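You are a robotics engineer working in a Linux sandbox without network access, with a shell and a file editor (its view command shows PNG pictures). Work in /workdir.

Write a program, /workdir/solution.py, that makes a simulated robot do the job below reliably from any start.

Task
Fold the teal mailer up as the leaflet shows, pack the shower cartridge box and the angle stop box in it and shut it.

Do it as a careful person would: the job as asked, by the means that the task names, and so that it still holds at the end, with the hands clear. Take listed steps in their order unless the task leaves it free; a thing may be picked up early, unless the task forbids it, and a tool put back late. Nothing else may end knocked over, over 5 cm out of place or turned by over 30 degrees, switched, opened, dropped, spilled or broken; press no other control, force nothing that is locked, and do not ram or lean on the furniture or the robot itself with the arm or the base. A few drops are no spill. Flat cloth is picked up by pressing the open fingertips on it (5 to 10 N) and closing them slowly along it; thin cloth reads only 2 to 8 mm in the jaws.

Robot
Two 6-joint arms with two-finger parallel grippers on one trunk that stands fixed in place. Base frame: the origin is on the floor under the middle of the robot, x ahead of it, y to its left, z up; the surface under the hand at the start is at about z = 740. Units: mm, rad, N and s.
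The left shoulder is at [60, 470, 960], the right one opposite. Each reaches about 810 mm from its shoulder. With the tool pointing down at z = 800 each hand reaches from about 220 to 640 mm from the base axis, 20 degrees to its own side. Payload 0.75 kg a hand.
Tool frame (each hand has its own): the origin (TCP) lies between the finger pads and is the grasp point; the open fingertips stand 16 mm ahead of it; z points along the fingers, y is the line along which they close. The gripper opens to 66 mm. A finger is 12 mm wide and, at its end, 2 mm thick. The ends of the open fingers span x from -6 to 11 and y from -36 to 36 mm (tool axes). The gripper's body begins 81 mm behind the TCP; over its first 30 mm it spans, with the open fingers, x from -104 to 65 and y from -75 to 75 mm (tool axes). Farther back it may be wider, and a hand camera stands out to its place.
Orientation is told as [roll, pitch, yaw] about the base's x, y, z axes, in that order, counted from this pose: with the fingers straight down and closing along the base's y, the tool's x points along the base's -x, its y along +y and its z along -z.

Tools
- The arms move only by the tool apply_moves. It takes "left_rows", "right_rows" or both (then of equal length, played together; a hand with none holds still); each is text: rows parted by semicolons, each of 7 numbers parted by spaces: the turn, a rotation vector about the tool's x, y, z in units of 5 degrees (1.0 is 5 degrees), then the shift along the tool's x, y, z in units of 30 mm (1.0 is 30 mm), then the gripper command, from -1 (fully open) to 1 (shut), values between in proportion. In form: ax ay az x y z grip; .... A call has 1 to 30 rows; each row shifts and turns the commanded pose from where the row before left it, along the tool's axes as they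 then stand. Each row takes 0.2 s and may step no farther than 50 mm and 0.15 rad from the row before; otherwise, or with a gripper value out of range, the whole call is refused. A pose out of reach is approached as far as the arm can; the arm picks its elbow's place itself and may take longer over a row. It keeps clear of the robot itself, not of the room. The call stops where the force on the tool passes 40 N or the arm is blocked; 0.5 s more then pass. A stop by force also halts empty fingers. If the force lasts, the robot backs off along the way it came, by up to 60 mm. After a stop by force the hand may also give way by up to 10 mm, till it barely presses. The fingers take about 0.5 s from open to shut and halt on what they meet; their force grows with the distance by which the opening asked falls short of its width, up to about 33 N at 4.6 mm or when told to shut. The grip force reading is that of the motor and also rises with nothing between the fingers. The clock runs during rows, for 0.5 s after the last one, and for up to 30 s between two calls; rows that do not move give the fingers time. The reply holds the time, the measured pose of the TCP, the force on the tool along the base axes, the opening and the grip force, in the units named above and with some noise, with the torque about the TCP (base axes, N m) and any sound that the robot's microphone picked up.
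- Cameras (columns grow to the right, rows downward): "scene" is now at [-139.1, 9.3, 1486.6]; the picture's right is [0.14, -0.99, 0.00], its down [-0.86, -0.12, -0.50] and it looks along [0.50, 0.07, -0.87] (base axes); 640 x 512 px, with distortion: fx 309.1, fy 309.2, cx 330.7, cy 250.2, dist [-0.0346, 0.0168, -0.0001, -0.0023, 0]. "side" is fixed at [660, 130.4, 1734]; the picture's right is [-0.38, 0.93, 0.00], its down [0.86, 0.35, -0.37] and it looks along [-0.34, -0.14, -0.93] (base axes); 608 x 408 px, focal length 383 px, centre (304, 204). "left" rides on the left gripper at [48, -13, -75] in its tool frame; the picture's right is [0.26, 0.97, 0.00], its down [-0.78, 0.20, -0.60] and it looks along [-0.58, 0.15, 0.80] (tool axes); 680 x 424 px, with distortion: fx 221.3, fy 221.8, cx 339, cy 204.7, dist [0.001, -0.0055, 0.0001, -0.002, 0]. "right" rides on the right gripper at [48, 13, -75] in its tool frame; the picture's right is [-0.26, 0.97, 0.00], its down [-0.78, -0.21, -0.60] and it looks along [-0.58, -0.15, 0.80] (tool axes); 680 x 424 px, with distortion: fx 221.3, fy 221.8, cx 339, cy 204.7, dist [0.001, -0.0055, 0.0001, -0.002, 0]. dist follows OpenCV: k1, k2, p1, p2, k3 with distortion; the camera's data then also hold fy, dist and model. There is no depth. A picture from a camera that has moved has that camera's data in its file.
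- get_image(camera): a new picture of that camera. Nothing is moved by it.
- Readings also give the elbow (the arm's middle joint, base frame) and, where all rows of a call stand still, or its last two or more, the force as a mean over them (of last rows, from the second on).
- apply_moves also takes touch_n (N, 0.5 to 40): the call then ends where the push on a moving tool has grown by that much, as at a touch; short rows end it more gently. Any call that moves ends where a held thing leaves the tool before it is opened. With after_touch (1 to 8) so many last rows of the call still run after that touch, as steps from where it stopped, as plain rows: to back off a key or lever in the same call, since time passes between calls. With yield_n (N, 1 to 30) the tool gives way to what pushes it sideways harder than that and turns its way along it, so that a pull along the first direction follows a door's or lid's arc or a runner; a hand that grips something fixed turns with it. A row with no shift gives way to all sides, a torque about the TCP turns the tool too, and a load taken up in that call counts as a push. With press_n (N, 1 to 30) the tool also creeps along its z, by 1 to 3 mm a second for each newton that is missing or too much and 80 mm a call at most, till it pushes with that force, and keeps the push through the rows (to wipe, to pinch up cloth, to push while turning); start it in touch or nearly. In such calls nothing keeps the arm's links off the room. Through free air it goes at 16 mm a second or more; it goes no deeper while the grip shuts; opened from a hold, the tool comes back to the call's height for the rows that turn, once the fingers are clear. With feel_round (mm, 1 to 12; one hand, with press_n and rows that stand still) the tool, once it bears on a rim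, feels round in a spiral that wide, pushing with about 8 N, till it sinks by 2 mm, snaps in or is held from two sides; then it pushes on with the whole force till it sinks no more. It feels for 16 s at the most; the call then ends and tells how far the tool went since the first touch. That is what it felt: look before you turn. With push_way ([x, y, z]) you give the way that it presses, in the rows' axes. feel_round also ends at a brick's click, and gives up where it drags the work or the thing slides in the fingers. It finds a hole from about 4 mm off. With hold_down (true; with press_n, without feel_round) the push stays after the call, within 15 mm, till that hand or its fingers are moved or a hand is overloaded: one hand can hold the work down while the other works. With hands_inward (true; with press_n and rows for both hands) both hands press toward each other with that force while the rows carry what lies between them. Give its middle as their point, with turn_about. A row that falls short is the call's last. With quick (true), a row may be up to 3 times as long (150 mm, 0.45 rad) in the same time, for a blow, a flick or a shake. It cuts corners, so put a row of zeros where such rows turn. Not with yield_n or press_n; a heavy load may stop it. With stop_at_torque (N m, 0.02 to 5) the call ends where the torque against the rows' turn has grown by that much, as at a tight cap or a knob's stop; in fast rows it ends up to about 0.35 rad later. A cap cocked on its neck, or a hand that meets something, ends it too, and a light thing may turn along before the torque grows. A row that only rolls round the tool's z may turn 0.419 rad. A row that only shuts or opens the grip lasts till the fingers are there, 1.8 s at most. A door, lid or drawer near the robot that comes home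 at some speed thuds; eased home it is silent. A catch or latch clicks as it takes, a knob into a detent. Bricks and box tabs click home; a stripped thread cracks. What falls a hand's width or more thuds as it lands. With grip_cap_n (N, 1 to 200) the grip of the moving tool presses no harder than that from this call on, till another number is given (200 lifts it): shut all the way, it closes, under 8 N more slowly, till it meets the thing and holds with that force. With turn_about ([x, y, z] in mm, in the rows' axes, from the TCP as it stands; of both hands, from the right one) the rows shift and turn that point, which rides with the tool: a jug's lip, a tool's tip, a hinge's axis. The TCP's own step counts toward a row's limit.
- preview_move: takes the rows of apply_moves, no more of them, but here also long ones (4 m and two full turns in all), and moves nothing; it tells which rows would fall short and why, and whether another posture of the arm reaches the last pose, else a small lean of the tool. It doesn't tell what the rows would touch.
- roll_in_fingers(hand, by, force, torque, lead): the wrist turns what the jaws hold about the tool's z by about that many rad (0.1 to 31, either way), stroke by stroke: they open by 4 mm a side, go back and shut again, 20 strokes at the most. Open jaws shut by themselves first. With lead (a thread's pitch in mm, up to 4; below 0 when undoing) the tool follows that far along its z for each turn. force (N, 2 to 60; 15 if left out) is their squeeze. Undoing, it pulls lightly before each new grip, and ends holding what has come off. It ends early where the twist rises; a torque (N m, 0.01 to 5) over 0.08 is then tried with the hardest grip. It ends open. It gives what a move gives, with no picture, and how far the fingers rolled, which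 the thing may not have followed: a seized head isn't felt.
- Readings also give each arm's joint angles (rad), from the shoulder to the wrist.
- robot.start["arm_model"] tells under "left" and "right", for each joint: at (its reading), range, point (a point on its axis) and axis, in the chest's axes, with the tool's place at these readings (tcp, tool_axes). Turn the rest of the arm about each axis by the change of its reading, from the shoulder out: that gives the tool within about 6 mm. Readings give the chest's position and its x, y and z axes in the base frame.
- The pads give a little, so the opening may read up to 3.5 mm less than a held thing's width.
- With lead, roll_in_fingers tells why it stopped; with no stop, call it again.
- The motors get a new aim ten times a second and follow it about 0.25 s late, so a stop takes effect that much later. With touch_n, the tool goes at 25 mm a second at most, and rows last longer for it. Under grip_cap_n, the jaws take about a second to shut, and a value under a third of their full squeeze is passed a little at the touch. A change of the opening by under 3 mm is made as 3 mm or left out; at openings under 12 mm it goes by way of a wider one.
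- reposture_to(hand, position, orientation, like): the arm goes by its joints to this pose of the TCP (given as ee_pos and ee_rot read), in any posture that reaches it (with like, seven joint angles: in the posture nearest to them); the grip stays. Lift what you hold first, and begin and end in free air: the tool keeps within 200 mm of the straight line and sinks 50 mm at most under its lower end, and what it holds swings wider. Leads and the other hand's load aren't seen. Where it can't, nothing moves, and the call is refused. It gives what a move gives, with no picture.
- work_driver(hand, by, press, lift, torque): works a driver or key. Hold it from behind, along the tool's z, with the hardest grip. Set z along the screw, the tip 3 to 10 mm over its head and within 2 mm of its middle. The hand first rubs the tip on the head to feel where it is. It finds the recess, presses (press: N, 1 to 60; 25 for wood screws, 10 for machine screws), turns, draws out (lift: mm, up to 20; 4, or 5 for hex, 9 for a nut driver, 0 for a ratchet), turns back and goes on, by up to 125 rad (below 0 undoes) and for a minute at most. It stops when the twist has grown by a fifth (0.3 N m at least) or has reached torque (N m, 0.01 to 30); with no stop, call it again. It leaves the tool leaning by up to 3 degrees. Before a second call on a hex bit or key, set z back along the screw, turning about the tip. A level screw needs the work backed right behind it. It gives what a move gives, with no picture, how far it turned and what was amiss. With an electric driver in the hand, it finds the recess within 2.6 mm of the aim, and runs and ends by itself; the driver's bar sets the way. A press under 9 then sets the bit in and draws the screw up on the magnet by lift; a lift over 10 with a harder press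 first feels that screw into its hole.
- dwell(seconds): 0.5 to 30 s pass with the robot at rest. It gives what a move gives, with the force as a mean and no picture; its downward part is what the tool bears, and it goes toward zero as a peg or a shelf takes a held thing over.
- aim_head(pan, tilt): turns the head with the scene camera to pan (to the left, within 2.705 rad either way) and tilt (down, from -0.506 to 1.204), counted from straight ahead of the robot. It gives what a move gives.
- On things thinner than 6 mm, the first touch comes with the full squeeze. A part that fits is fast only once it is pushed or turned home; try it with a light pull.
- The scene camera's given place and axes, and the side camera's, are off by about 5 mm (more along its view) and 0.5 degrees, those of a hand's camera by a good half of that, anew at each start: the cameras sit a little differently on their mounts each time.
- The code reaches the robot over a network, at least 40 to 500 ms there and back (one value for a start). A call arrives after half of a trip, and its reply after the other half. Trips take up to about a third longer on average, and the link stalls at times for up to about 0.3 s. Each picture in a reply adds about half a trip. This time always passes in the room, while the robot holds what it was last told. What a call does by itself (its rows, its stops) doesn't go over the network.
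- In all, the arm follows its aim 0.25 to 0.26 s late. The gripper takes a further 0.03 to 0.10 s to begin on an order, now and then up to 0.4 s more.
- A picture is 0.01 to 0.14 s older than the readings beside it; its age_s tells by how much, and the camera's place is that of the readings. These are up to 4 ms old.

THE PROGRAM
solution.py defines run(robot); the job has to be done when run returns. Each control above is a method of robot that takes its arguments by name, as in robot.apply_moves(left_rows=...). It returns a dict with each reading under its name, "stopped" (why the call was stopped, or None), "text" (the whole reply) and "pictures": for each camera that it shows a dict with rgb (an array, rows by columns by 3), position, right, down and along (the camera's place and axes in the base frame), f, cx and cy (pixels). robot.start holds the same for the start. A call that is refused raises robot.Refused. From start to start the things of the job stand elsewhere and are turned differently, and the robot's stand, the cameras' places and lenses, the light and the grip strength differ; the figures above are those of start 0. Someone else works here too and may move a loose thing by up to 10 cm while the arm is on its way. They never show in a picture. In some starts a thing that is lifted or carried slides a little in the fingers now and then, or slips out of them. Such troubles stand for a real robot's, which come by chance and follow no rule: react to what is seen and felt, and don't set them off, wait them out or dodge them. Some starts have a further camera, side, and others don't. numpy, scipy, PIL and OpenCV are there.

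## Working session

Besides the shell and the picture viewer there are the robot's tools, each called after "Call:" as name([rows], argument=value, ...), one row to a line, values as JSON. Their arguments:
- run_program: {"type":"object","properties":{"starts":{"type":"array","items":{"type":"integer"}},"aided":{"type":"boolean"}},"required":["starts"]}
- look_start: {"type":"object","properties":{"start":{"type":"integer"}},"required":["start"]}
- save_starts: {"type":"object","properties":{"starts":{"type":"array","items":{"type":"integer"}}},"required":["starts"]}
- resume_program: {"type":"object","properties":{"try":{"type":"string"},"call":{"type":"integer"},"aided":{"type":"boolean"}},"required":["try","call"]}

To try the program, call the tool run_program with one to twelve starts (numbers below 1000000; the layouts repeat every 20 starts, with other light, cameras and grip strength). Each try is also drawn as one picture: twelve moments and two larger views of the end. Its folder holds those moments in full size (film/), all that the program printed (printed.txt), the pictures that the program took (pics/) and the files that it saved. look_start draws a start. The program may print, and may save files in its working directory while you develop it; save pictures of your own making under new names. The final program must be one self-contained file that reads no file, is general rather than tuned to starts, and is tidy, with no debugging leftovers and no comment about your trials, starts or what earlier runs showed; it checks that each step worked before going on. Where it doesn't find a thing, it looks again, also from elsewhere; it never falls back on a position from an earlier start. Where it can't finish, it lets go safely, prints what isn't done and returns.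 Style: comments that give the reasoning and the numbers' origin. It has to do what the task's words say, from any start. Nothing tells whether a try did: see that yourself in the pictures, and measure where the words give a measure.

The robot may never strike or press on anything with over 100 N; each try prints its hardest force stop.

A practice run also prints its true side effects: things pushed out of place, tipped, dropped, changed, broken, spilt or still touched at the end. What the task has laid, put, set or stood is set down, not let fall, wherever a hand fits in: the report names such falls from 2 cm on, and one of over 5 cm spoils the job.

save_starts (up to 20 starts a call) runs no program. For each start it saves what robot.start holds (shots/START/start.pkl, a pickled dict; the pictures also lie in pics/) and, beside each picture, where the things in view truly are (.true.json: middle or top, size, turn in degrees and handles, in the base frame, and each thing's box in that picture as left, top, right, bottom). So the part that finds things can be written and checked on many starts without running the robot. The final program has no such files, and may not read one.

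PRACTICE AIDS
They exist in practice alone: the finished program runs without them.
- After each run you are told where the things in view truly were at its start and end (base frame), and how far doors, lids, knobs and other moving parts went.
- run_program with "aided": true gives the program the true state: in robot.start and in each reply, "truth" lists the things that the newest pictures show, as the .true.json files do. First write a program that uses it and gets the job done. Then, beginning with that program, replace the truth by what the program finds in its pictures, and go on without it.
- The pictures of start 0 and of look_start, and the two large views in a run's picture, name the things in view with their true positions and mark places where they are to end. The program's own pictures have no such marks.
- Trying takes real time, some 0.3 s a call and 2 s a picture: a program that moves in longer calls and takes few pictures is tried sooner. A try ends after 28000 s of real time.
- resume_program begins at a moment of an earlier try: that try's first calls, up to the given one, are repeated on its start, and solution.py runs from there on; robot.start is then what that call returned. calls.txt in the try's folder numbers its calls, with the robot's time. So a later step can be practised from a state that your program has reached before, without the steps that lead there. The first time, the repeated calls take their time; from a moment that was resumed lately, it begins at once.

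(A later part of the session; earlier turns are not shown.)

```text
truly, parts that move: teal mailer right lid wing turns from 90 (shut) to 0 (open) degrees: 0 at the start, -1.5 to 6.2 on the way, -1.4 at the end; teal mailer right back ear turns from 90 (shut) to 0 (open) degrees: 0 at the start, -1.3 to 143.5 on the way, 83.6 at the end; teal mailer lid turns from 90 (shut) to 0 (open) degrees: -0 at the start, -0.8 to 6.4 on the way, -0.8 at the end; teal mailer tuck flap turns from 90 (shut) to 0 (open) degrees: -0 at the start, -0 to -0 on the way, -0 at the end; teal mailer back wall turns from 90 (shut) to 0 (open) degrees: -0 at the start, -0 to 91.8 on the way, 90.6 at the end; teal mailer right outer wall turns from 90 (shut) to 0 (open) degrees: -0 at the start, -0.1 to 96.2 on the way, 55.3 at the end; teal mailer right wall top turns from 90 (shut) to 0 (open) degrees: -0 at the start, -94.3 to 71.8 on the way, 20.9 at the end; teal mailer right inner wall turns from 90 (shut) to 0 (open) degrees: 0 at the start, 0 to 123 on the way, 68.7 at the end
TROUBLE rolling the right inner wall in did not work ['fold_box:1784', 'fold_side:1764', 'step:1722', 'repeat:1705']
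#422 rolling the right inner wall in: rr=22 ir=69 wl=0 fer=87 bel=75 front=81 fel=84 (361 5 741 y-91 t0)
#453 rolling the right inner wall in: back=91 rr=21 fer=88 bel=79 front=92 fel=85 (362 5 741 y-91 t0)
END 453 wr=-1 ber=84 lid=-1 back=91 or=55 rr=21 ir=69 fer=88 bel=79 front=92 fel=85 ol=1 M=(362 5 741 y-91 t0)

start 217: the program ran to its end; ended at 2013 s after 746 calls; force stops 0; side effects: none; picture: runs/058_start217/film.png
truly, at the start (base frame, mm): teal mailer middle [425.0, -11.0, 741.0], turned 143.0 degrees; shower cartridge box middle [545.0, 338.0, 757.0], turned 106.0 degrees; teal mailer inside top [423.0, -14.0, 743.0], turned 143.0 degrees; angle stop box middle [374.0, -317.0, 756.0], turned 60.0 degrees; teal mailer left lid wing middle [414.0, -194.0, 741.0], turned to 0.0 degrees (shut 90.0, open 0.0); teal mailer lid middle [334.0, -133.0, 741.0], turned to -0.0 degrees (shut 90.0, open 0.0); teal mailer tuck flap middle [292.0, -191.0, 741.0], turned to -0.0 degrees (shut 90.0, open 0.0); teal mailer left back ear middle [470.0, -139.0, 741.0], turned to 0.0 degrees (shut 90.0, open 0.0); teal mailer back wall middle [379.0, -73.0, 741.0], turned to -0.0 degrees (shut 90.0, open 0.0); teal mailer right lid wing middle [253.0, -74.0, 741.0], turned to 0.0 degrees (shut 90.0, open 0.0); teal mailer right inner wall middle [284.0, 94.0, 741.0], turned to 0.0 degrees (shut 90.0, open 0.0); teal mailer right front ear middle [380.0, 117.0, 741.0], turned to -0.0 degrees (shut 90.0, open 0.0); teal mailer right wall top middle [307.0, 77.0, 741.0], turned to -0.0 degrees (shut 90.0, open 0.0); teal mailer left outer wall middle [521.0, -82.0, 741.0], turned to -0.0 degrees (shut 90.0, open 0.0); teal mailer right outer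 wall middle [330.0, 60.0, 741.0], turned to -0.0 degrees (shut 90.0, open 0.0); teal mailer left wall top middle [544.0, -99.0, 741.0], turned to -0.0 degrees (shut 90.0, open 0.0)
truly, at the end (base frame, mm): teal mailer middle [375.0, -7.0, 741.0], turned -101.0 degrees; shower cartridge box middle [382.0, 24.0, 760.0], turned -102.0 degrees; teal mailer inside top [379.0, -8.0, 743.0], turned -101.0 degrees; angle stop box middle [363.0, -51.0, 759.0], turned 169.0 degrees; turned post middle [380.0, -585.0, 805.0], turned -90.0 degrees; ball finial middle [260.0, -590.0, 762.0], turned -90.0 degrees; turned post middle [340.0, -655.0, 805.0], turned -90.0 degrees; teal mailer right wall top middle [358.0, -96.0, 792.0], turned to 93.7 degrees (shut 90.0, open 0.0); teal mailer right outer wall middle [357.0, -99.0, 767.0], turned to 89.5 degrees (shut 90.0, open 0.0); teal mailer left wall top middle [393.0, 81.0, 792.0], turned to 94.7 degrees (shut 90.0, open 0.0); teal mailer right back ear middle [386.0, -101.0, 765.0], turned to 89.4 degrees (shut 90.0, open 0.0); teal mailer right inner wall middle [358.0, -92.0, 767.0], turned to 85.5 degrees (shut 90.0, open 0.0); teal mailer right lid wing middle [359.0, -87.0, 773.0], turned to 91.2 degrees (shut 90.0, open 0.0); teal mailer left front ear middle [364.0, 87.0, 766.0], turned to 89.4 degrees (shut 90.0, open 0.0); teal mailer left outer wall middle [394.0, 85.0, 767.0], turned to 89.5 degrees (shut 90.0, open 0.0); teal mailer left inner wall middle [392.0, 78.0, 767.0], turned to 84.5 degrees (shut 90.0, open 0.0)
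truly, parts that move: teal mailer left lid wing turns from 90 (shut) to 0 (open) degrees: 0 at the start, 0 to 152.6 on the way, 91.3 at the end; teal mailer lid turns from 90 (shut) to 0 (open) degrees: -0 at the start, -8.2 to 90.2 on the way, 90.2 at the end; teal mailer tuck flap turns from 90 (shut) to 0 (open) degrees: -0 at the start, -18.6 to 109.5 on the way, 89.4 at the end; teal mailer left back ear turns from 90 (shut) to 0 (open) degrees: 0 at the start, -2.1 to 142 on the way, 89.4 at the end; teal mailer back wall turns from 90 (shut) to 0 (open) degrees: -0 at the start, -0 to 91.5 on the way, 91.1 at the end; teal mailer right lid wing turns from 90 (shut) to 0 (open) degrees: 0 at the start, 0 to 152.4 on the way, 91.2 at the end; teal mailer right inner wall turns from 90 (shut) to 0 (open) degrees: 0 at the start, 0 to 110.4 on the way, 85.5 at the end; teal mailer right front ear turns from 90 (shut) to 0 (open) degrees: -0 at the start, -2.7 to 144.6 on the way, 89.4 at the end
raising the front wall: stopped in row 7 (left hand): the arm was blocked; the commanded pose is now the measured one
#691 shutting the lid: ir=84 rr=95 (370 -8 741 y-98 t0)
#745 shutting the lid: lid=90 tuck=89 ir=86 rr=94 front=89 (375 -7 741 y-101 t0)
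END 746 wl=91 lid=90 tuck=89 bel=89 back=91 wr=91 ir=86 fer=89 rr=94 ol=90 or=90 rl=95 ber=89 front=89 fel=89 il=84 M=(375 -7 741 y-101 t0)

start 218: the program ran to its end; ended at 2400 s after 921 calls; force stops 0; side effects: none; picture: runs/058_start218/film.png
truly, at the start (base frame, mm): teal mailer middle [443.0, 106.0, 741.0], turned 144.0 degrees; shower cartridge box middle [368.0, 300.0, 757.0], turned -139.0 degrees; teal mailer inside top [440.0, 102.0, 743.0], turned 144.0 degrees; angle stop box middle [496.0, -334.0, 756.0], turned 35.0 degrees; teal mailer tuck flap middle [310.0, -75.0, 741.0], turned to -0.0 degrees (shut 90.0, open 0.0); teal mailer lid middle [353.0, -17.0, 741.0], turned to -0.0 degrees (shut 90.0, open 0.0); teal mailer left lid wing middle [433.0, -77.0, 741.0], turned to 0.0 degrees (shut 90.0, open 0.0); teal mailer back wall middle [397.0, 43.0, 741.0], turned to -0.0 degrees (shut 90.0, open 0.0); teal mailer right lid wing middle [271.0, 41.0, 741.0], turned to 0.0 degrees (shut 90.0, open 0.0); teal mailer right front ear middle [397.0, 233.0, 741.0], turned to -0.0 degrees (shut 90.0, open 0.0); teal mailer left back ear middle [488.0, -22.0, 741.0], turned to 0.0 degrees (shut 90.0, open 0.0); teal mailer right outer wall middle [347.0, 176.0, 741.0], turned to -0.0 degrees (shut 90.0, open 0.0); teal mailer right wall top middle [323.0, 193.0, 741.0], turned to -0.0 degrees (shut 90.0, open 0.0); teal mailer right inner wall middle [301.0, 210.0, 741.0], turned to 0.0 degrees (shut 90.0, open 0.0); teal mailer right back ear middle [308.0, 111.0, 741.0], turned to 0.0 degrees (shut 90.0, open 0.0); teal mailer front wall middle [488.0, 168.0, 741.0], turned to 0.0 degrees (shut 90.0, open 0.0)
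truly, at the end (base frame, mm): teal mailer middle [381.0, -31.0, 742.0], turned -106.0 degrees; shower cartridge box middle [387.0, 0.0, 760.0], turned 78.0 degrees; angle stop box middle [377.0, -63.0, 759.0], turned 163.0 degrees; teal mailer right lid wing middle [358.0, -108.0, 807.0], turned to 94.7 degrees (shut 90.0, open 0.0); teal mailer right wall top middle [357.0, -118.0, 792.0], turned to 95.0 degrees (shut 90.0, open 0.0); teal mailer right outer wall middle [356.0, -121.0, 767.0], turned to 89.5 degrees (shut 90.0, open 0.0); teal mailer tuck flap middle [331.0, -17.0, 847.0], turned to 46.7 degrees (shut 90.0, open 0.0); teal mailer right front ear middle [329.0, -110.0, 765.0], turned to 89.4 degrees (shut 90.0, open 0.0); teal mailer right inner wall middle [358.0, -114.0, 767.0], turned to 84.2 degrees (shut 90.0, open 0.0); teal mailer right back ear middle [385.0, -125.0, 765.0], turned to 89.4 degrees (shut 90.0, open 0.0); teal mailer lid middle [391.0, -34.0, 822.0], turned to 52.9 degrees (shut 90.0, open 0.0); teal mailer left lid wing middle [402.0, 48.0, 807.0], turned to 90.1 degrees (shut 90.0, open 0.0); teal mailer left wall top middle [406.0, 56.0, 792.0], turned to 94.6 degrees (shut 90.0, open 0.0); teal mailer left front ear middle [378.0, 64.0, 765.0], turned to 89.4 degrees (shut 90.0, open 0.0); teal mailer left outer wall middle [407.0, 59.0, 767.0], turned to 89.5 degrees (shut 90.0, open 0.0); teal mailer front wall middle [332.0, -17.0, 767.0], turned to 90.8 degrees (shut 90.0, open 0.0)
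truly, parts that move: teal mailer tuck flap turns from 90 (shut) to 0 (open) degrees: -0 at the start, -18.4 to 98.9 on the way, 46.7 at the end; teal mailer lid turns from 90 (shut) to 0 (open) degrees: -0 at the start, -6 to 86.5 on the way, 52.9 at the end; teal mailer left lid wing turns from 90 (shut) to 0 (open) degrees: 0 at the start, -0.3 to 151.7 on the way, 90.1 at the end; teal mailer back wall turns from 90 (shut) to 0 (open) degrees: -0 at the start, -0 to 91.5 on the way, 91.5 at the end; teal mailer right lid wing turns from 90 (shut) to 0 (open) degrees: 0 at the start, -0.2 to 158 on the way, 94.7 at the end; teal mailer right front ear turns from 90 (shut) to 0 (open) degrees: -0 at the start, -1.1 to 145.9 on the way, 89.4 at the end; teal mailer left back ear turns from 90 (shut) to 0 (open) degrees: 0 at the start, -0.6 to 141.8 on the way, 89.4 at the end; teal mailer right outer wall turns from 90 (shut) to 0 (open) degrees: -0 at the start, -0.1 to 93.8 on the way, 89.5 at the end
shutting the lid: stopped in row 9 (left hand): the arm was blocked (hand on something outside); the commanded pose is now the measured one
TROUBLE shutting the lid did not work ['shut_box:1822', 'step:1722', 'repeat:1705']
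#878 shutting the lid: tuck=56 lid=50 back=91 front=90 (377 -29 742 y-103 t0)
#921 shutting the lid: tuck=47 lid=53 back=92 front=91 (381 -31 742 y-106 t0)
END 921 tuck=47 lid=53 wl=90 back=92 wr=95 fer=89 bel=89 or=90 rr=95 ir=84 ber=89 front=91 ol=90 fel=89 rl=95 il=84 M=(381 -31 742 y-106 t0)

start 219: the program ran to its end; ended at 1060 s after 436 calls; force stops 0; side effects: none; picture: runs/058_start219/film.png
truly, at the start (base frame, mm): teal mailer middle [430.0, -120.0, 741.0], turned -19.0 degrees; shower cartridge box middle [469.0, 285.0, 757.0], turned 58.0 degrees; teal mailer inside top [432.0, -117.0, 743.0], turned -19.0 degrees; angle stop box middle [503.0, -298.0, 756.0], turned 28.0 degrees; teal mailer left lid wing middle [385.0, 57.0, 741.0], turned to 0.0 degrees (shut 90.0, open 0.0); teal mailer left back ear middle [348.0, -13.0, 741.0], turned to 0.0 degrees (shut 90.0, open 0.0); teal mailer lid middle [479.0, 24.0, 741.0], turned to -0.0 degrees (shut 90.0, open 0.0); teal mailer tuck flap middle [503.0, 92.0, 741.0], turned to -0.0 degrees (shut 90.0, open 0.0); teal mailer left wall top middle [290.0, -73.0, 741.0], turned to -0.0 degrees (shut 90.0, open 0.0); teal mailer left inner wall middle [264.0, -64.0, 741.0], turned to 0.0 degrees (shut 90.0, open 0.0); teal mailer left outer wall middle [318.0, -82.0, 741.0], turned to -0.0 degrees (shut 90.0, open 0.0); teal mailer back wall middle [455.0, -47.0, 741.0], turned to -0.0 degrees (shut 90.0, open 0.0); teal mailer front wall middle [406.0, -193.0, 741.0], turned to 0.0 degrees (shut 90.0, open 0.0); teal mailer left front ear middle [300.0, -156.0, 741.0], turned to -0.0 degrees (shut 90.0, open 0.0); teal mailer right front ear middle [512.0, -228.0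, 741.0], turned to -0.0 degrees (shut 90.0, open 0.0); teal mailer right lid wing middle [575.0, -7.0, 741.0], turned to 0.0 degrees (shut 90.0, open 0.0)
truly, at the end (base frame, mm): teal mailer middle [354.0, 2.0, 741.0], turned -92.0 degrees; shower cartridge box middle [496.0, 334.0, 757.0], turned -1.0 degrees; teal mailer inside top [358.0, 2.0, 743.0], turned -92.0 degrees; angle stop box middle [500.0, -377.0, 756.0], turned 2.0 degrees; teal mailer right inner wall middle [352.0, -102.0, 804.0], turned to 66.1 degrees (shut 90.0, open 0.0); teal mailer right lid wing middle [426.0, -101.0, 841.0], turned to -1.4 degrees (shut 90.0, open 0.0); teal mailer left lid wing middle [431.0, 100.0, 841.0], turned to 0.3 degrees (shut 90.0, open 0.0); teal mailer right wall top middle [351.0, -121.0, 787.0], turned to 23.9 degrees (shut 90.0, open 0.0); teal mailer left front ear middle [323.0, 93.0, 769.0], turned to 88.6 degrees (shut 90.0, open 0.0); teal mailer right front ear middle [318.0, -88.0, 769.0], turned to 87.5 degrees (shut 90.0, open 0.0); teal mailer right outer wall middle [352.0, -106.0, 763.0], turned to 55.2 degrees (shut 90.0, open 0.0); teal mailer left back ear middle [392.0, 94.0, 770.0], turned to 80.4 degrees (shut 90.0, open 0.0); teal mailer right back ear middle [387.0, -90.0, 770.0], turned to 88.5 degrees (shut 90.0, open 0.0); teal mailer left wall top middle [358.0, 149.0, 742.0], turned to 0.2 degrees (shut 90.0, open 0.0); teal mailer left outer wall middle [358.0, 121.0, 742.0], turned to 1.0 degrees (shut 90.0, open 0.0); teal mailer left inner wall middle [359.0, 177.0, 743.0], turned to 0.1 degrees (shut 90.0, open 0.0)
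truly, parts that move: teal mailer left lid wing turns from 90 (shut) to 0 (open) degrees: 0 at the start, 0 to 0.4 on the way, 0.3 at the end; teal mailer left back ear turns from 90 (shut) to 0 (open) degrees: 0 at the start, 0 to 138.3 on the way, 80.4 at the end; teal mailer lid turns from 90 (shut) to 0 (open) degrees: -0 at the start, -0.4 to 6.7 on the way, -0.4 at the end; teal mailer tuck flap turns from 90 (shut) to 0 (open) degrees: -0 at the start, -0 to -0 on the way, -0 at the end; teal mailer left wall top turns from 90 (shut) to 0 (open) degrees: -0 at the start, -0 to 0.2 on the way, 0.2 at the end; teal mailer left inner wall turns from 90 (shut) to 0 (open) degrees: 0 at the start, 0 to 0.1 on the way, 0.1 at the end; teal mailer left outer wall turns from 90 (shut) to 0 (open) degrees: -0 at the start, -0 to 2.6 on the way, 1 at the end; teal mailer back wall turns from 90 (shut) to 0 (open) degrees: -0 at the start, -0 to 92.1 on the way, 92.1 at the end
TROUBLE rolling the right inner wall in did not work ['fold_box:1784', 'fold_side:1764', 'step:1722', 'repeat:1705']
#405 rolling the right inner wall in: bel=80 fel=89 rr=26 (354 2 741 y-92 t0)
#436 rolling the right inner wall in: back=92 rr=24 (354 2 741 y-92 t0)
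END 436 bel=80 ol=1 back=92 front=93 fel=89 fer=88 wr=-1 or=55 rr=24 ir=66 ber=88 M=(354 2 741 y-92 t0)

start 200: the program ran to its end; ended at 1059 s after 411 calls; force stops 0; side effects: none; picture: runs/058_start200/film.png
truly, at the start (base frame, mm): teal mailer middle [404.0, -1.0, 741.0], turned -122.0 degrees; shower cartridge box middle [502.0, 275.0, 757.0], turned 131.0 degrees; teal mailer inside top [408.0, -3.0, 743.0], turned -122.0 degrees; angle stop box middle [326.0, -323.0, 756.0], turned 99.0 degrees; teal mailer left front ear middle [401.0, 135.0, 741.0], turned to -0.0 degrees (shut 90.0, open 0.0); teal mailer left outer wall middle [468.0, 100.0, 741.0], turned to -0.0 degrees (shut 90.0, open 0.0); teal mailer left wall top middle [484.0, 124.0, 741.0], turned to -0.0 degrees (shut 90.0, open 0.0); teal mailer front wall middle [339.0, 41.0, 741.0], turned to 0.0 degrees (shut 90.0, open 0.0); teal mailer left inner wall middle [499.0, 148.0, 741.0], turned to 0.0 degrees (shut 90.0, open 0.0); teal mailer left back ear middle [528.0, 53.0, 741.0], turned to 0.0 degrees (shut 90.0, open 0.0); teal mailer right inner wall middle [310.0, -149.0, 741.0], turned to 0.0 degrees (shut 90.0, open 0.0); teal mailer right wall top middle [325.0, -125.0, 741.0], turned to -0.0 degrees (shut 90.0, open 0.0); teal mailer right outer wall middle [340.0, -101.0, 741.0], turned to -0.0 degrees (shut 90.0, open 0.0); teal mailer back wall middle [469.0, -42.0, 741.0], turned to -0.0 degrees (shut 90.0, open 0.0); teal mailer right back ear middle [408.0, -136.0, 741.0], turned to 0.0 degrees (shut 90.0, open 0.0); teal mailer right front ear middle [280.0, -55.0, 741.0], turned to -0.0 degrees (shut 90.0, open 0.0)
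truly, at the end (base frame, mm): teal mailer middle [358.0, 11.0, 741.0], turned -96.0 degrees; shower cartridge box middle [496.0, 333.0, 757.0], turned 180.0 degrees; teal mailer inside top [362.0, 10.0, 743.0], turned -96.0 degrees; angle stop box middle [492.0, -375.0, 756.0], turned 1.0 degrees; teal mailer right inner wall middle [348.0, -94.0, 805.0], turned to 66.2 degrees (shut 90.0, open 0.0); teal mailer right lid wing middle [420.0, -96.0, 841.0], turned to -1.4 degrees (shut 90.0, open 0.0); teal mailer right wall top middle [346.0, -112.0, 787.0], turned to 21.9 degrees (shut 90.0, open 0.0); teal mailer left lid wing middle [440.0, 103.0, 841.0], turned to 0.4 degrees (shut 90.0, open 0.0); teal mailer left front ear middle [335.0, 104.0, 769.0], turned to 88.1 degrees (shut 90.0, open 0.0); teal mailer right outer wall middle [348.0, -97.0, 762.0], turned to 54.6 degrees (shut 90.0, open 0.0); teal mailer right front ear middle [316.0, -77.0, 769.0], turned to 87.4 degrees (shut 90.0, open 0.0); teal mailer right back ear middle [383.0, -83.0, 769.0], turned to 88.3 degrees (shut 90.0, open 0.0); teal mailer left back ear middle [402.0, 99.0, 769.0], turned to 82.9 degrees (shut 90.0, open 0.0); teal mailer left outer wall middle [370.0, 129.0, 742.0], turned to 0.9 degrees (shut 90.0, open 0.0); teal mailer left wall top middle [373.0, 158.0, 742.0], turned to 0.2 degrees (shut 90.0, open 0.0); teal mailer left inner wall middle [376.0, 186.0, 743.0], turned to 0.1 degrees (shut 90.0, open 0.0)
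truly, parts that move: teal mailer left front ear turns from 90 (shut) to 0 (open) degrees: -0 at the start, -4.5 to 147.7 on the way, 88.1 at the end; teal mailer left outer wall turns from 90 (shut) to 0 (open) degrees: -0 at the start, -0 to 2.6 on the way, 0.9 at the end; teal mailer left wall top turns from 90 (shut) to 0 (open) degrees: -0 at the start, -0 to 0.2 on the way, 0.2 at the end; teal mailer front wall turns from 90 (shut) to 0 (open) degrees: 0 at the start, 0 to 136.7 on the way, 91.8 at the end; teal mailer left inner wall turns from 90 (shut) to 0 (open) degrees: 0 at the start, 0 to 0.2 on the way, 0.1 at the end; teal mailer left back ear turns from 90 (shut) to 0 (open) degrees: 0 at the start, -1.4 to 140.9 on the way, 82.9 at the end; teal mailer right inner wall turns from 90 (shut) to 0 (open) degrees: 0 at the start, 0 to 114.7 on the way, 66.2 at the end; teal mailer right wall top turns from 90 (shut) to 0 (open) degrees: -0 at the start, -0 to 67.6 on the way, 21.9 at the end
TROUBLE rolling the right inner wall in did not work ['fold_box:1784', 'fold_side:1764', 'step:1722', 'repeat:1705']
#381 rolling the right inner wall in: fel=86 front=92 bel=81 back=90 (358 11 741 y-95 t0)
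#411 rolling the right inner wall in: fel=88 bel=83 back=91 ber=88 (358 11 741 y-96 t0)
END 411 fel=88 ol=1 front=92 bel=83 ir=66 rr=22 or=55 back=91 ber=88 fer=87 wr=-1 lid=-1 M=(358 11 741 y-96 t0)

start 201: the program ran to its end; ended at 2203 s after 815 calls; force stops 0; side effects: none; picture: runs/058_start201/film.png
truly, at the start (base frame, mm): teal mailer middle [416.0, -28.0, 741.0], turned -24.0 degrees; shower cartridge box middle [460.0, 250.0, 757.0], turned -22.0 degrees; teal mailer inside top [417.0, -24.0, 743.0], turned -24.0 degrees; angle stop box middle [311.0, -308.0, 756.0], turned 32.0 degrees; teal mailer left back ear middle [343.0, 86.0, 741.0], turned to 0.0 degrees (shut 90.0, open 0.0); teal mailer left lid wing middle [385.0, 153.0, 741.0], turned to 0.0 degrees (shut 90.0, open 0.0); teal mailer left wall top middle [280.0, 31.0, 741.0], turned to -0.0 degrees (shut 90.0, open 0.0); teal mailer left outer wall middle [307.0, 20.0, 741.0], turned to -0.0 degrees (shut 90.0, open 0.0); teal mailer right front ear middle [488.0, -142.0, 741.0], turned to -0.0 degrees (shut 90.0, open 0.0); teal mailer left inner wall middle [254.0, 42.0, 741.0], turned to -0.0 degrees (shut 90.0, open 0.0); teal mailer back wall middle [447.0, 43.0, 741.0], turned to -0.0 degrees (shut 90.0, open 0.0); teal mailer front wall middle [385.0, -98.0, 741.0], turned to 0.0 degrees (shut 90.0, open 0.0); teal mailer lid middle [477.0, 112.0, 741.0], turned to -0.0 degrees (shut 90.0, open 0.0); teal mailer tuck flap middle [506.0, 177.0, 741.0], turned to -0.0 degrees (shut 90.0, open 0.0); teal mailer left front ear middle [283.0, -52.0, 741.0], turned to -0.0 degrees (shut 90.0, open 0.0); teal mailer right outer wall middle [525.0, -76.0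, 741.0], turned to -0.0 degrees (shut 90.0, open 0.0)
truly, at the end (base frame, mm): teal mailer middle [386.0, -15.0, 742.0], turned -110.0 degrees; shower cartridge box middle [401.0, 15.0, 760.0], turned -111.0 degrees; teal mailer inside top [390.0, -16.0, 743.0], turned -110.0 degrees; angle stop box middle [378.0, -49.0, 759.0], turned 156.0 degrees; teal mailer right lid wing middle [357.0, -90.0, 808.0], turned to 94.9 degrees (shut 90.0, open 0.0); teal mailer right wall top middle [355.0, -99.0, 792.0], turned to 94.9 degrees (shut 90.0, open 0.0); teal mailer right outer wall middle [353.0, -103.0, 767.0], turned to 89.5 degrees (shut 90.0, open 0.0); teal mailer right inner wall middle [356.0, -96.0, 767.0], turned to 84.2 degrees (shut 90.0, open 0.0); teal mailer left lid wing middle [414.0, 62.0, 808.0], turned to 90.0 degrees (shut 90.0, open 0.0); teal mailer tuck flap middle [338.0, 3.0, 849.0], turned to 46.3 degrees (shut 90.0, open 0.0); teal mailer right front ear middle [327.0, -89.0, 765.0], turned to 89.4 degrees (shut 90.0, open 0.0); teal mailer right back ear middle [382.0, -109.0, 765.0], turned to 89.4 degrees (shut 90.0, open 0.0); teal mailer left wall top middle [418.0, 70.0, 792.0], turned to 94.7 degrees (shut 90.0, open 0.0); teal mailer lid middle [396.0, -19.0, 823.0], turned to 51.8 degrees (shut 90.0, open 0.0); teal mailer left front ear middle [391.0, 80.0, 765.0], turned to 89.4 degrees (shut 90.0, open 0.0); teal mailer left outer wall middle [419.0, 73.0, 767.0], turned to 89.5 degrees (shut 90.0, open 0.0)
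truly, parts that move: teal mailer left back ear turns from 90 (shut) to 0 (open) degrees: 0 at the start, -1.4 to 139.2 on the way, 89.4 at the end; teal mailer left lid wing turns from 90 (shut) to 0 (open) degrees: 0 at the start, 0 to 152.9 on the way, 90 at the end; teal mailer left wall top turns from 90 (shut) to 0 (open) degrees: -0 at the start, -2.6 to 98.5 on the way, 94.7 at the end; teal mailer left outer wall turns from 90 (shut) to 0 (open) degrees: -0 at the start, -6.6 to 90.5 on the way, 89.5 at the end; teal mailer right front ear turns from 90 (shut) to 0 (open) degrees: -0 at the start, -0 to 147.3 on the way, 89.4 at the end; teal mailer left inner wall turns from 90 (shut) to 0 (open) degrees: -0 at the start, -2.4 to 110.2 on the way, 84.5 at the end; teal mailer back wall turns from 90 (shut) to 0 (open) degrees: -0 at the start, -0.2 to 91.5 on the way, 91.3 at the end; teal mailer front wall turns from 90 (shut) to 0 (open) degrees: 0 at the start, 0 to 129.1 on the way, 90.7 at the end
shutting the lid: the right hand cannot reach [335. -90. 794.]
the right hand cannot reach [ 331. -113.  816.]
shutting the lid: the right hand cannot reach [ 319. -157.  827.]
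the right hand cannot reach [335. -95. 802.]
shutting the lid: the right hand cannot reach [336. -94. 794.]
the right hand cannot reach [ 333. -108.  814.]
shutting the lid: the right hand cannot reach [ 325. -140.  818.]
the right hand cannot reach [ 329. -116.  809.]
TROUBLE shutting the lid did not work ['shut_box:1822', 'step:1722', 'repeat:1705']
#768 shutting the lid:  (376 -11 742 y-104 t0)
#815 shutting the lid: back=91 front=91 lid=52 tuck=46 (386 -15 742 y-110 t0)
END 815 bel=89 wl=90 rl=95 ol=90 fer=89 il=84 back=91 front=91 lid=52 tuck=46 fel=89 or=90 wr=95 ber=89 rr=95 ir=84 M=(386 -15 742 y-110 t0)

start 204: the program ran to its end; ended at 974 s after 419 calls; force stops 0; side effects: none; picture: runs/058_start204/film.png
truly, at the start (base frame, mm): teal mailer middle [424.0, -47.0, 741.0], turned -151.0 degrees; shower cartridge box middle [475.0, 375.0, 757.0], turned -70.0 degrees; teal mailer inside top [426.0, -51.0, 743.0], turned -151.0 degrees; angle stop box middle [242.0, -294.0, 756.0], turned -167.0 degrees; teal mailer right back ear middle [361.0, -167.0, 741.0], turned to 0.0 degrees (shut 90.0, open 0.0); teal mailer right lid wing middle [409.0, -230.0, 741.0], turned to 0.0 degrees (shut 90.0, open 0.0); teal mailer right outer wall middle [319.0, -104.0, 741.0], turned to -0.0 degrees (shut 90.0, open 0.0); teal mailer right wall top middle [294.0, -118.0, 741.0], turned to -0.0 degrees (shut 90.0, open 0.0); teal mailer back wall middle [461.0, -115.0, 741.0], turned to -0.0 degrees (shut 90.0, open 0.0); teal mailer right inner wall middle [269.0, -131.0, 741.0], turned to 0.0 degrees (shut 90.0, open 0.0); teal mailer lid middle [497.0, -181.0, 741.0], turned to -0.0 degrees (shut 90.0, open 0.0); teal mailer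 right front ear middle [289.0, -34.0, 741.0], turned to -0.0 degrees (shut 90.0, open 0.0); teal mailer tuck flap middle [531.0, -244.0, 741.0], turned to -0.0 degrees (shut 90.0, open 0.0); teal mailer front wall middle [387.0, 20.0, 741.0], turned to 0.0 degrees (shut 90.0, open 0.0); teal mailer left front ear middle [486.0, 73.0, 741.0], turned to -0.0 degrees (shut 90.0, open 0.0); teal mailer left lid wing middle [585.0, -134.0, 741.0], turned to 0.0 degrees (shut 90.0, open 0.0)
truly, at the end (base frame, mm): teal mailer middle [354.0, -4.0, 741.0], turned -95.0 degrees; shower cartridge box middle [492.0, 338.0, 757.0], turned 0.0 degrees; teal mailer inside top [358.0, -5.0, 743.0], turned -95.0 degrees; angle stop box middle [494.0, -374.0, 756.0], turned -180.0 degrees; teal mailer right lid wing middle [415.0, -110.0, 842.0], turned to -1.0 degrees (shut 90.0, open 0.0); teal mailer right inner wall middle [346.0, -108.0, 804.0], turned to 65.3 degrees (shut 90.0, open 0.0); teal mailer right wall top middle [344.0, -128.0, 787.0], turned to 24.6 degrees (shut 90.0, open 0.0); teal mailer left lid wing middle [432.0, 90.0, 842.0], turned to -0.4 degrees (shut 90.0, open 0.0); teal mailer left front ear middle [329.0, 89.0, 769.0], turned to 88.0 degrees (shut 90.0, open 0.0); teal mailer right front ear middle [314.0, -92.0, 769.0], turned to 87.6 degrees (shut 90.0, open 0.0); teal mailer right outer wall middle [345.0, -112.0, 762.0], turned to 54.5 degrees (shut 90.0, open 0.0); teal mailer right back ear middle [380.0, -98.0, 769.0], turned to 87.2 degrees (shut 90.0, open 0.0); teal mailer left back ear middle [396.0, 84.0, 769.0], turned to 84.7 degrees (shut 90.0, open 0.0); teal mailer left wall top middle [367.0, 143.0, 742.0], turned to 0.1 degrees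 (shut 90.0, open 0.0); teal mailer tuck flap middle [436.0, -11.0, 911.0], turned to -0.0 degrees (shut 90.0, open 0.0); teal mailer left outer wall middle [364.0, 114.0, 742.0], turned to 1.0 degrees (shut 90.0, open 0.0)
truly, parts that move: teal mailer right back ear turns from 90 (shut) to 0 (open) degrees: 0 at the start, -3.4 to 145.9 on the way, 87.2 at the end; teal mailer right lid wing turns from 90 (shut) to 0 (open) degrees: 0 at the start, -1.1 to 5.9 on the way, -1 at the end; teal mailer right outer wall turns from 90 (shut) to 0 (open) degrees: -0 at the start, -0.1 to 94.9 on the way, 54.5 at the end; teal mailer right wall top turns from 90 (shut) to 0 (open) degrees: -0 at the start, -0 to 70.6 on the way, 24.6 at the end; teal mailer back wall turns from 90 (shut) to 0 (open) degrees: -0 at the start, -0 to 92.2 on the way, 91.5 at the end; teal mailer right inner wall turns from 90 (shut) to 0 (open) degrees: 0 at the start, 0 to 113.2 on the way, 65.3 at the end; teal mailer lid turns from 90 (shut) to 0 (open) degrees: -0 at the start, -0.8 to 6.7 on the way, -0.6 at the end; teal mailer right front ear turns from 90 (shut) to 0 (open) degrees: -0 at the start, -2.8 to 146.7 on the way, 87.6 at the end
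raising the front wall: stopped in row 7 (left hand): the arm was blocked; the commanded pose is now the measured one
TROUBLE rolling the right inner wall in did not work ['fold_box:1784', 'fold_side:1764', 'step:1722', 'repeat:1705']
#389 rolling the right inner wall in: rr=26 fel=88 bel=85 (354 -3 741 y-95 t0)
#419 rolling the right inner wall in: rr=25 back=92 (354 -4 741 y-95 t0)
END 419 ber=87 wr=-1 or=54 rr=25 back=92 ir=65 lid=-1 fer=88 front=93 fel=88 ol=1 bel=85 M=(354 -4 741 y-95 t0)

start 213: the program ran to its end; ended at 1131 s after 471 calls; force stops 0; side effects: none; picture: runs/058_start213/film.png
truly, at the start (base frame, mm): teal mailer middle [390.0, 57.0, 741.0], turned 153.0 degrees; shower cartridge box middle [488.0, 237.0, 757.0], turned 171.0 degrees; teal mailer inside top [388.0, 53.0, 743.0], turned 153.0 degrees; angle stop box middle [576.0, -293.0, 756.0], turned 42.0 degrees; teal mailer tuck flap middle [287.0, -142.0, 741.0], turned to -0.0 degrees (shut 90.0, open 0.0); teal mailer lid middle [320.0, -78.0, 741.0], turned to -0.0 degrees (shut 90.0, open 0.0); teal mailer left lid wing middle [408.0, -125.0, 741.0], turned to 0.0 degrees (shut 90.0, open 0.0); teal mailer back wall middle [355.0, -12.0, 741.0], turned to -0.0 degrees (shut 90.0, open 0.0); teal mailer right lid wing middle [230.0, -33.0, 741.0], turned to 0.0 degrees (shut 90.0, open 0.0); teal mailer left back ear middle [455.0, -62.0, 741.0], turned to 0.0 degrees (shut 90.0, open 0.0); teal mailer right back ear middle [256.0, 42.0, 741.0], turned to 0.0 degrees (shut 90.0, open 0.0); teal mailer left outer wall middle [496.0, 2.0, 741.0], turned to -0.0 degrees (shut 90.0, open 0.0); teal mailer left wall top middle [521.0, -11.0, 741.0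], turned to -0.0 degrees (shut 90.0, open 0.0); teal mailer left inner wall middle [546.0, -24.0, 741.0], turned to 0.0 degrees (shut 90.0, open 0.0); teal mailer right outer wall middle [285.0, 112.0, 741.0], turned to -0.0 degrees (shut 90.0, open 0.0); teal mailer right wall top middle [259.0, 125.0, 741.0], turned to -0.0 degrees (shut 90.0, open 0.0)
truly, at the end (base frame, mm): teal mailer middle [362.0, 8.0, 741.0], turned -90.0 degrees; shower cartridge box middle [493.0, 344.0, 757.0], turned -179.0 degrees; teal mailer inside top [366.0, 8.0, 743.0], turned -90.0 degrees; angle stop box middle [508.0, -368.0, 756.0], turned 3.0 degrees; teal mailer right inner wall middle [362.0, -95.0, 802.0], turned to 64.8 degrees (shut 90.0, open 0.0); teal mailer right lid wing middle [433.0, -92.0, 841.0], turned to -0.7 degrees (shut 90.0, open 0.0); teal mailer left lid wing middle [434.0, 108.0, 841.0], turned to 0.3 degrees (shut 90.0, open 0.0); teal mailer right wall top middle [361.0, -115.0, 786.0], turned to 29.7 degrees (shut 90.0, open 0.0); teal mailer left front ear middle [326.0, 99.0, 771.0], turned to 89.2 degrees (shut 90.0, open 0.0); teal mailer right front ear middle [325.0, -83.0, 771.0], turned to 87.0 degrees (shut 90.0, open 0.0); teal mailer right outer wall middle [362.0, -100.0, 762.0], turned to 53.9 degrees (shut 90.0, open 0.0); teal mailer left back ear middle [397.0, 101.0, 769.0], turned to 81.5 degrees (shut 90.0, open 0.0); teal mailer right back ear middle [396.0, -85.0, 769.0], turned to 81.6 degrees (shut 90.0, open 0.0); teal mailer left wall top middle [363.0, 156.0, 742.0], turned to 0.1 degrees (shut 90.0, open 0.0); teal mailer left outer wall middle [363.0, 127.0, 742.0], turned to 1.0 degrees (shut 90.0, open 0.0); teal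 mailer left inner wall middle [363.0, 184.0, 743.0], turned to 0.1 degrees (shut 90.0, open 0.0)
truly, parts that move: teal mailer tuck flap turns from 90 (shut) to 0 (open) degrees: -0 at the start, -0 to -0 on the way, 0 at the end; teal mailer lid turns from 90 (shut) to 0 (open) degrees: -0 at the start, -0.6 to 6.7 on the way, -0.6 at the end; teal mailer left lid wing turns from 90 (shut) to 0 (open) degrees: 0 at the start, 0 to 0.3 on the way, 0.3 at the end; teal mailer back wall turns from 90 (shut) to 0 (open) degrees: -0 at the start, -0 to 92.6 on the way, 92.5 at the end; teal mailer right lid wing turns from 90 (shut) to 0 (open) degrees: 0 at the start, -0.7 to 6.2 on the way, -0.7 at the end; teal mailer left back ear turns from 90 (shut) to 0 (open) degrees: 0 at the start, -1.4 to 139.4 on the way, 81.5 at the end; teal mailer right back ear turns from 90 (shut) to 0 (open) degrees: 0 at the start, -1.3 to 139.8 on the way, 81.6 at the end; teal mailer left outer wall turns from 90 (shut) to 0 (open) degrees: -0 at the start, -0 to 2.6 on the way, 1 at the end
TROUBLE rolling the right inner wall in did not work ['fold_box:1784', 'fold_side:1764', 'step:1722', 'repeat:1705']
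#440 rolling the right inner wall in: back=92 bel=82 rr=26 (361 9 741 y-91 t0)
#471 rolling the right inner wall in: lid=-1 wr=-1 rr=30 fel=89 (362 8 741 y-90 t0)
END 471 lid=-1 back=92 wr=-1 bel=82 ber=82 ol=1 or=54 rr=30 fer=87 ir=65 front=93 fel=89 M=(362 8 741 y-90 t0)
```

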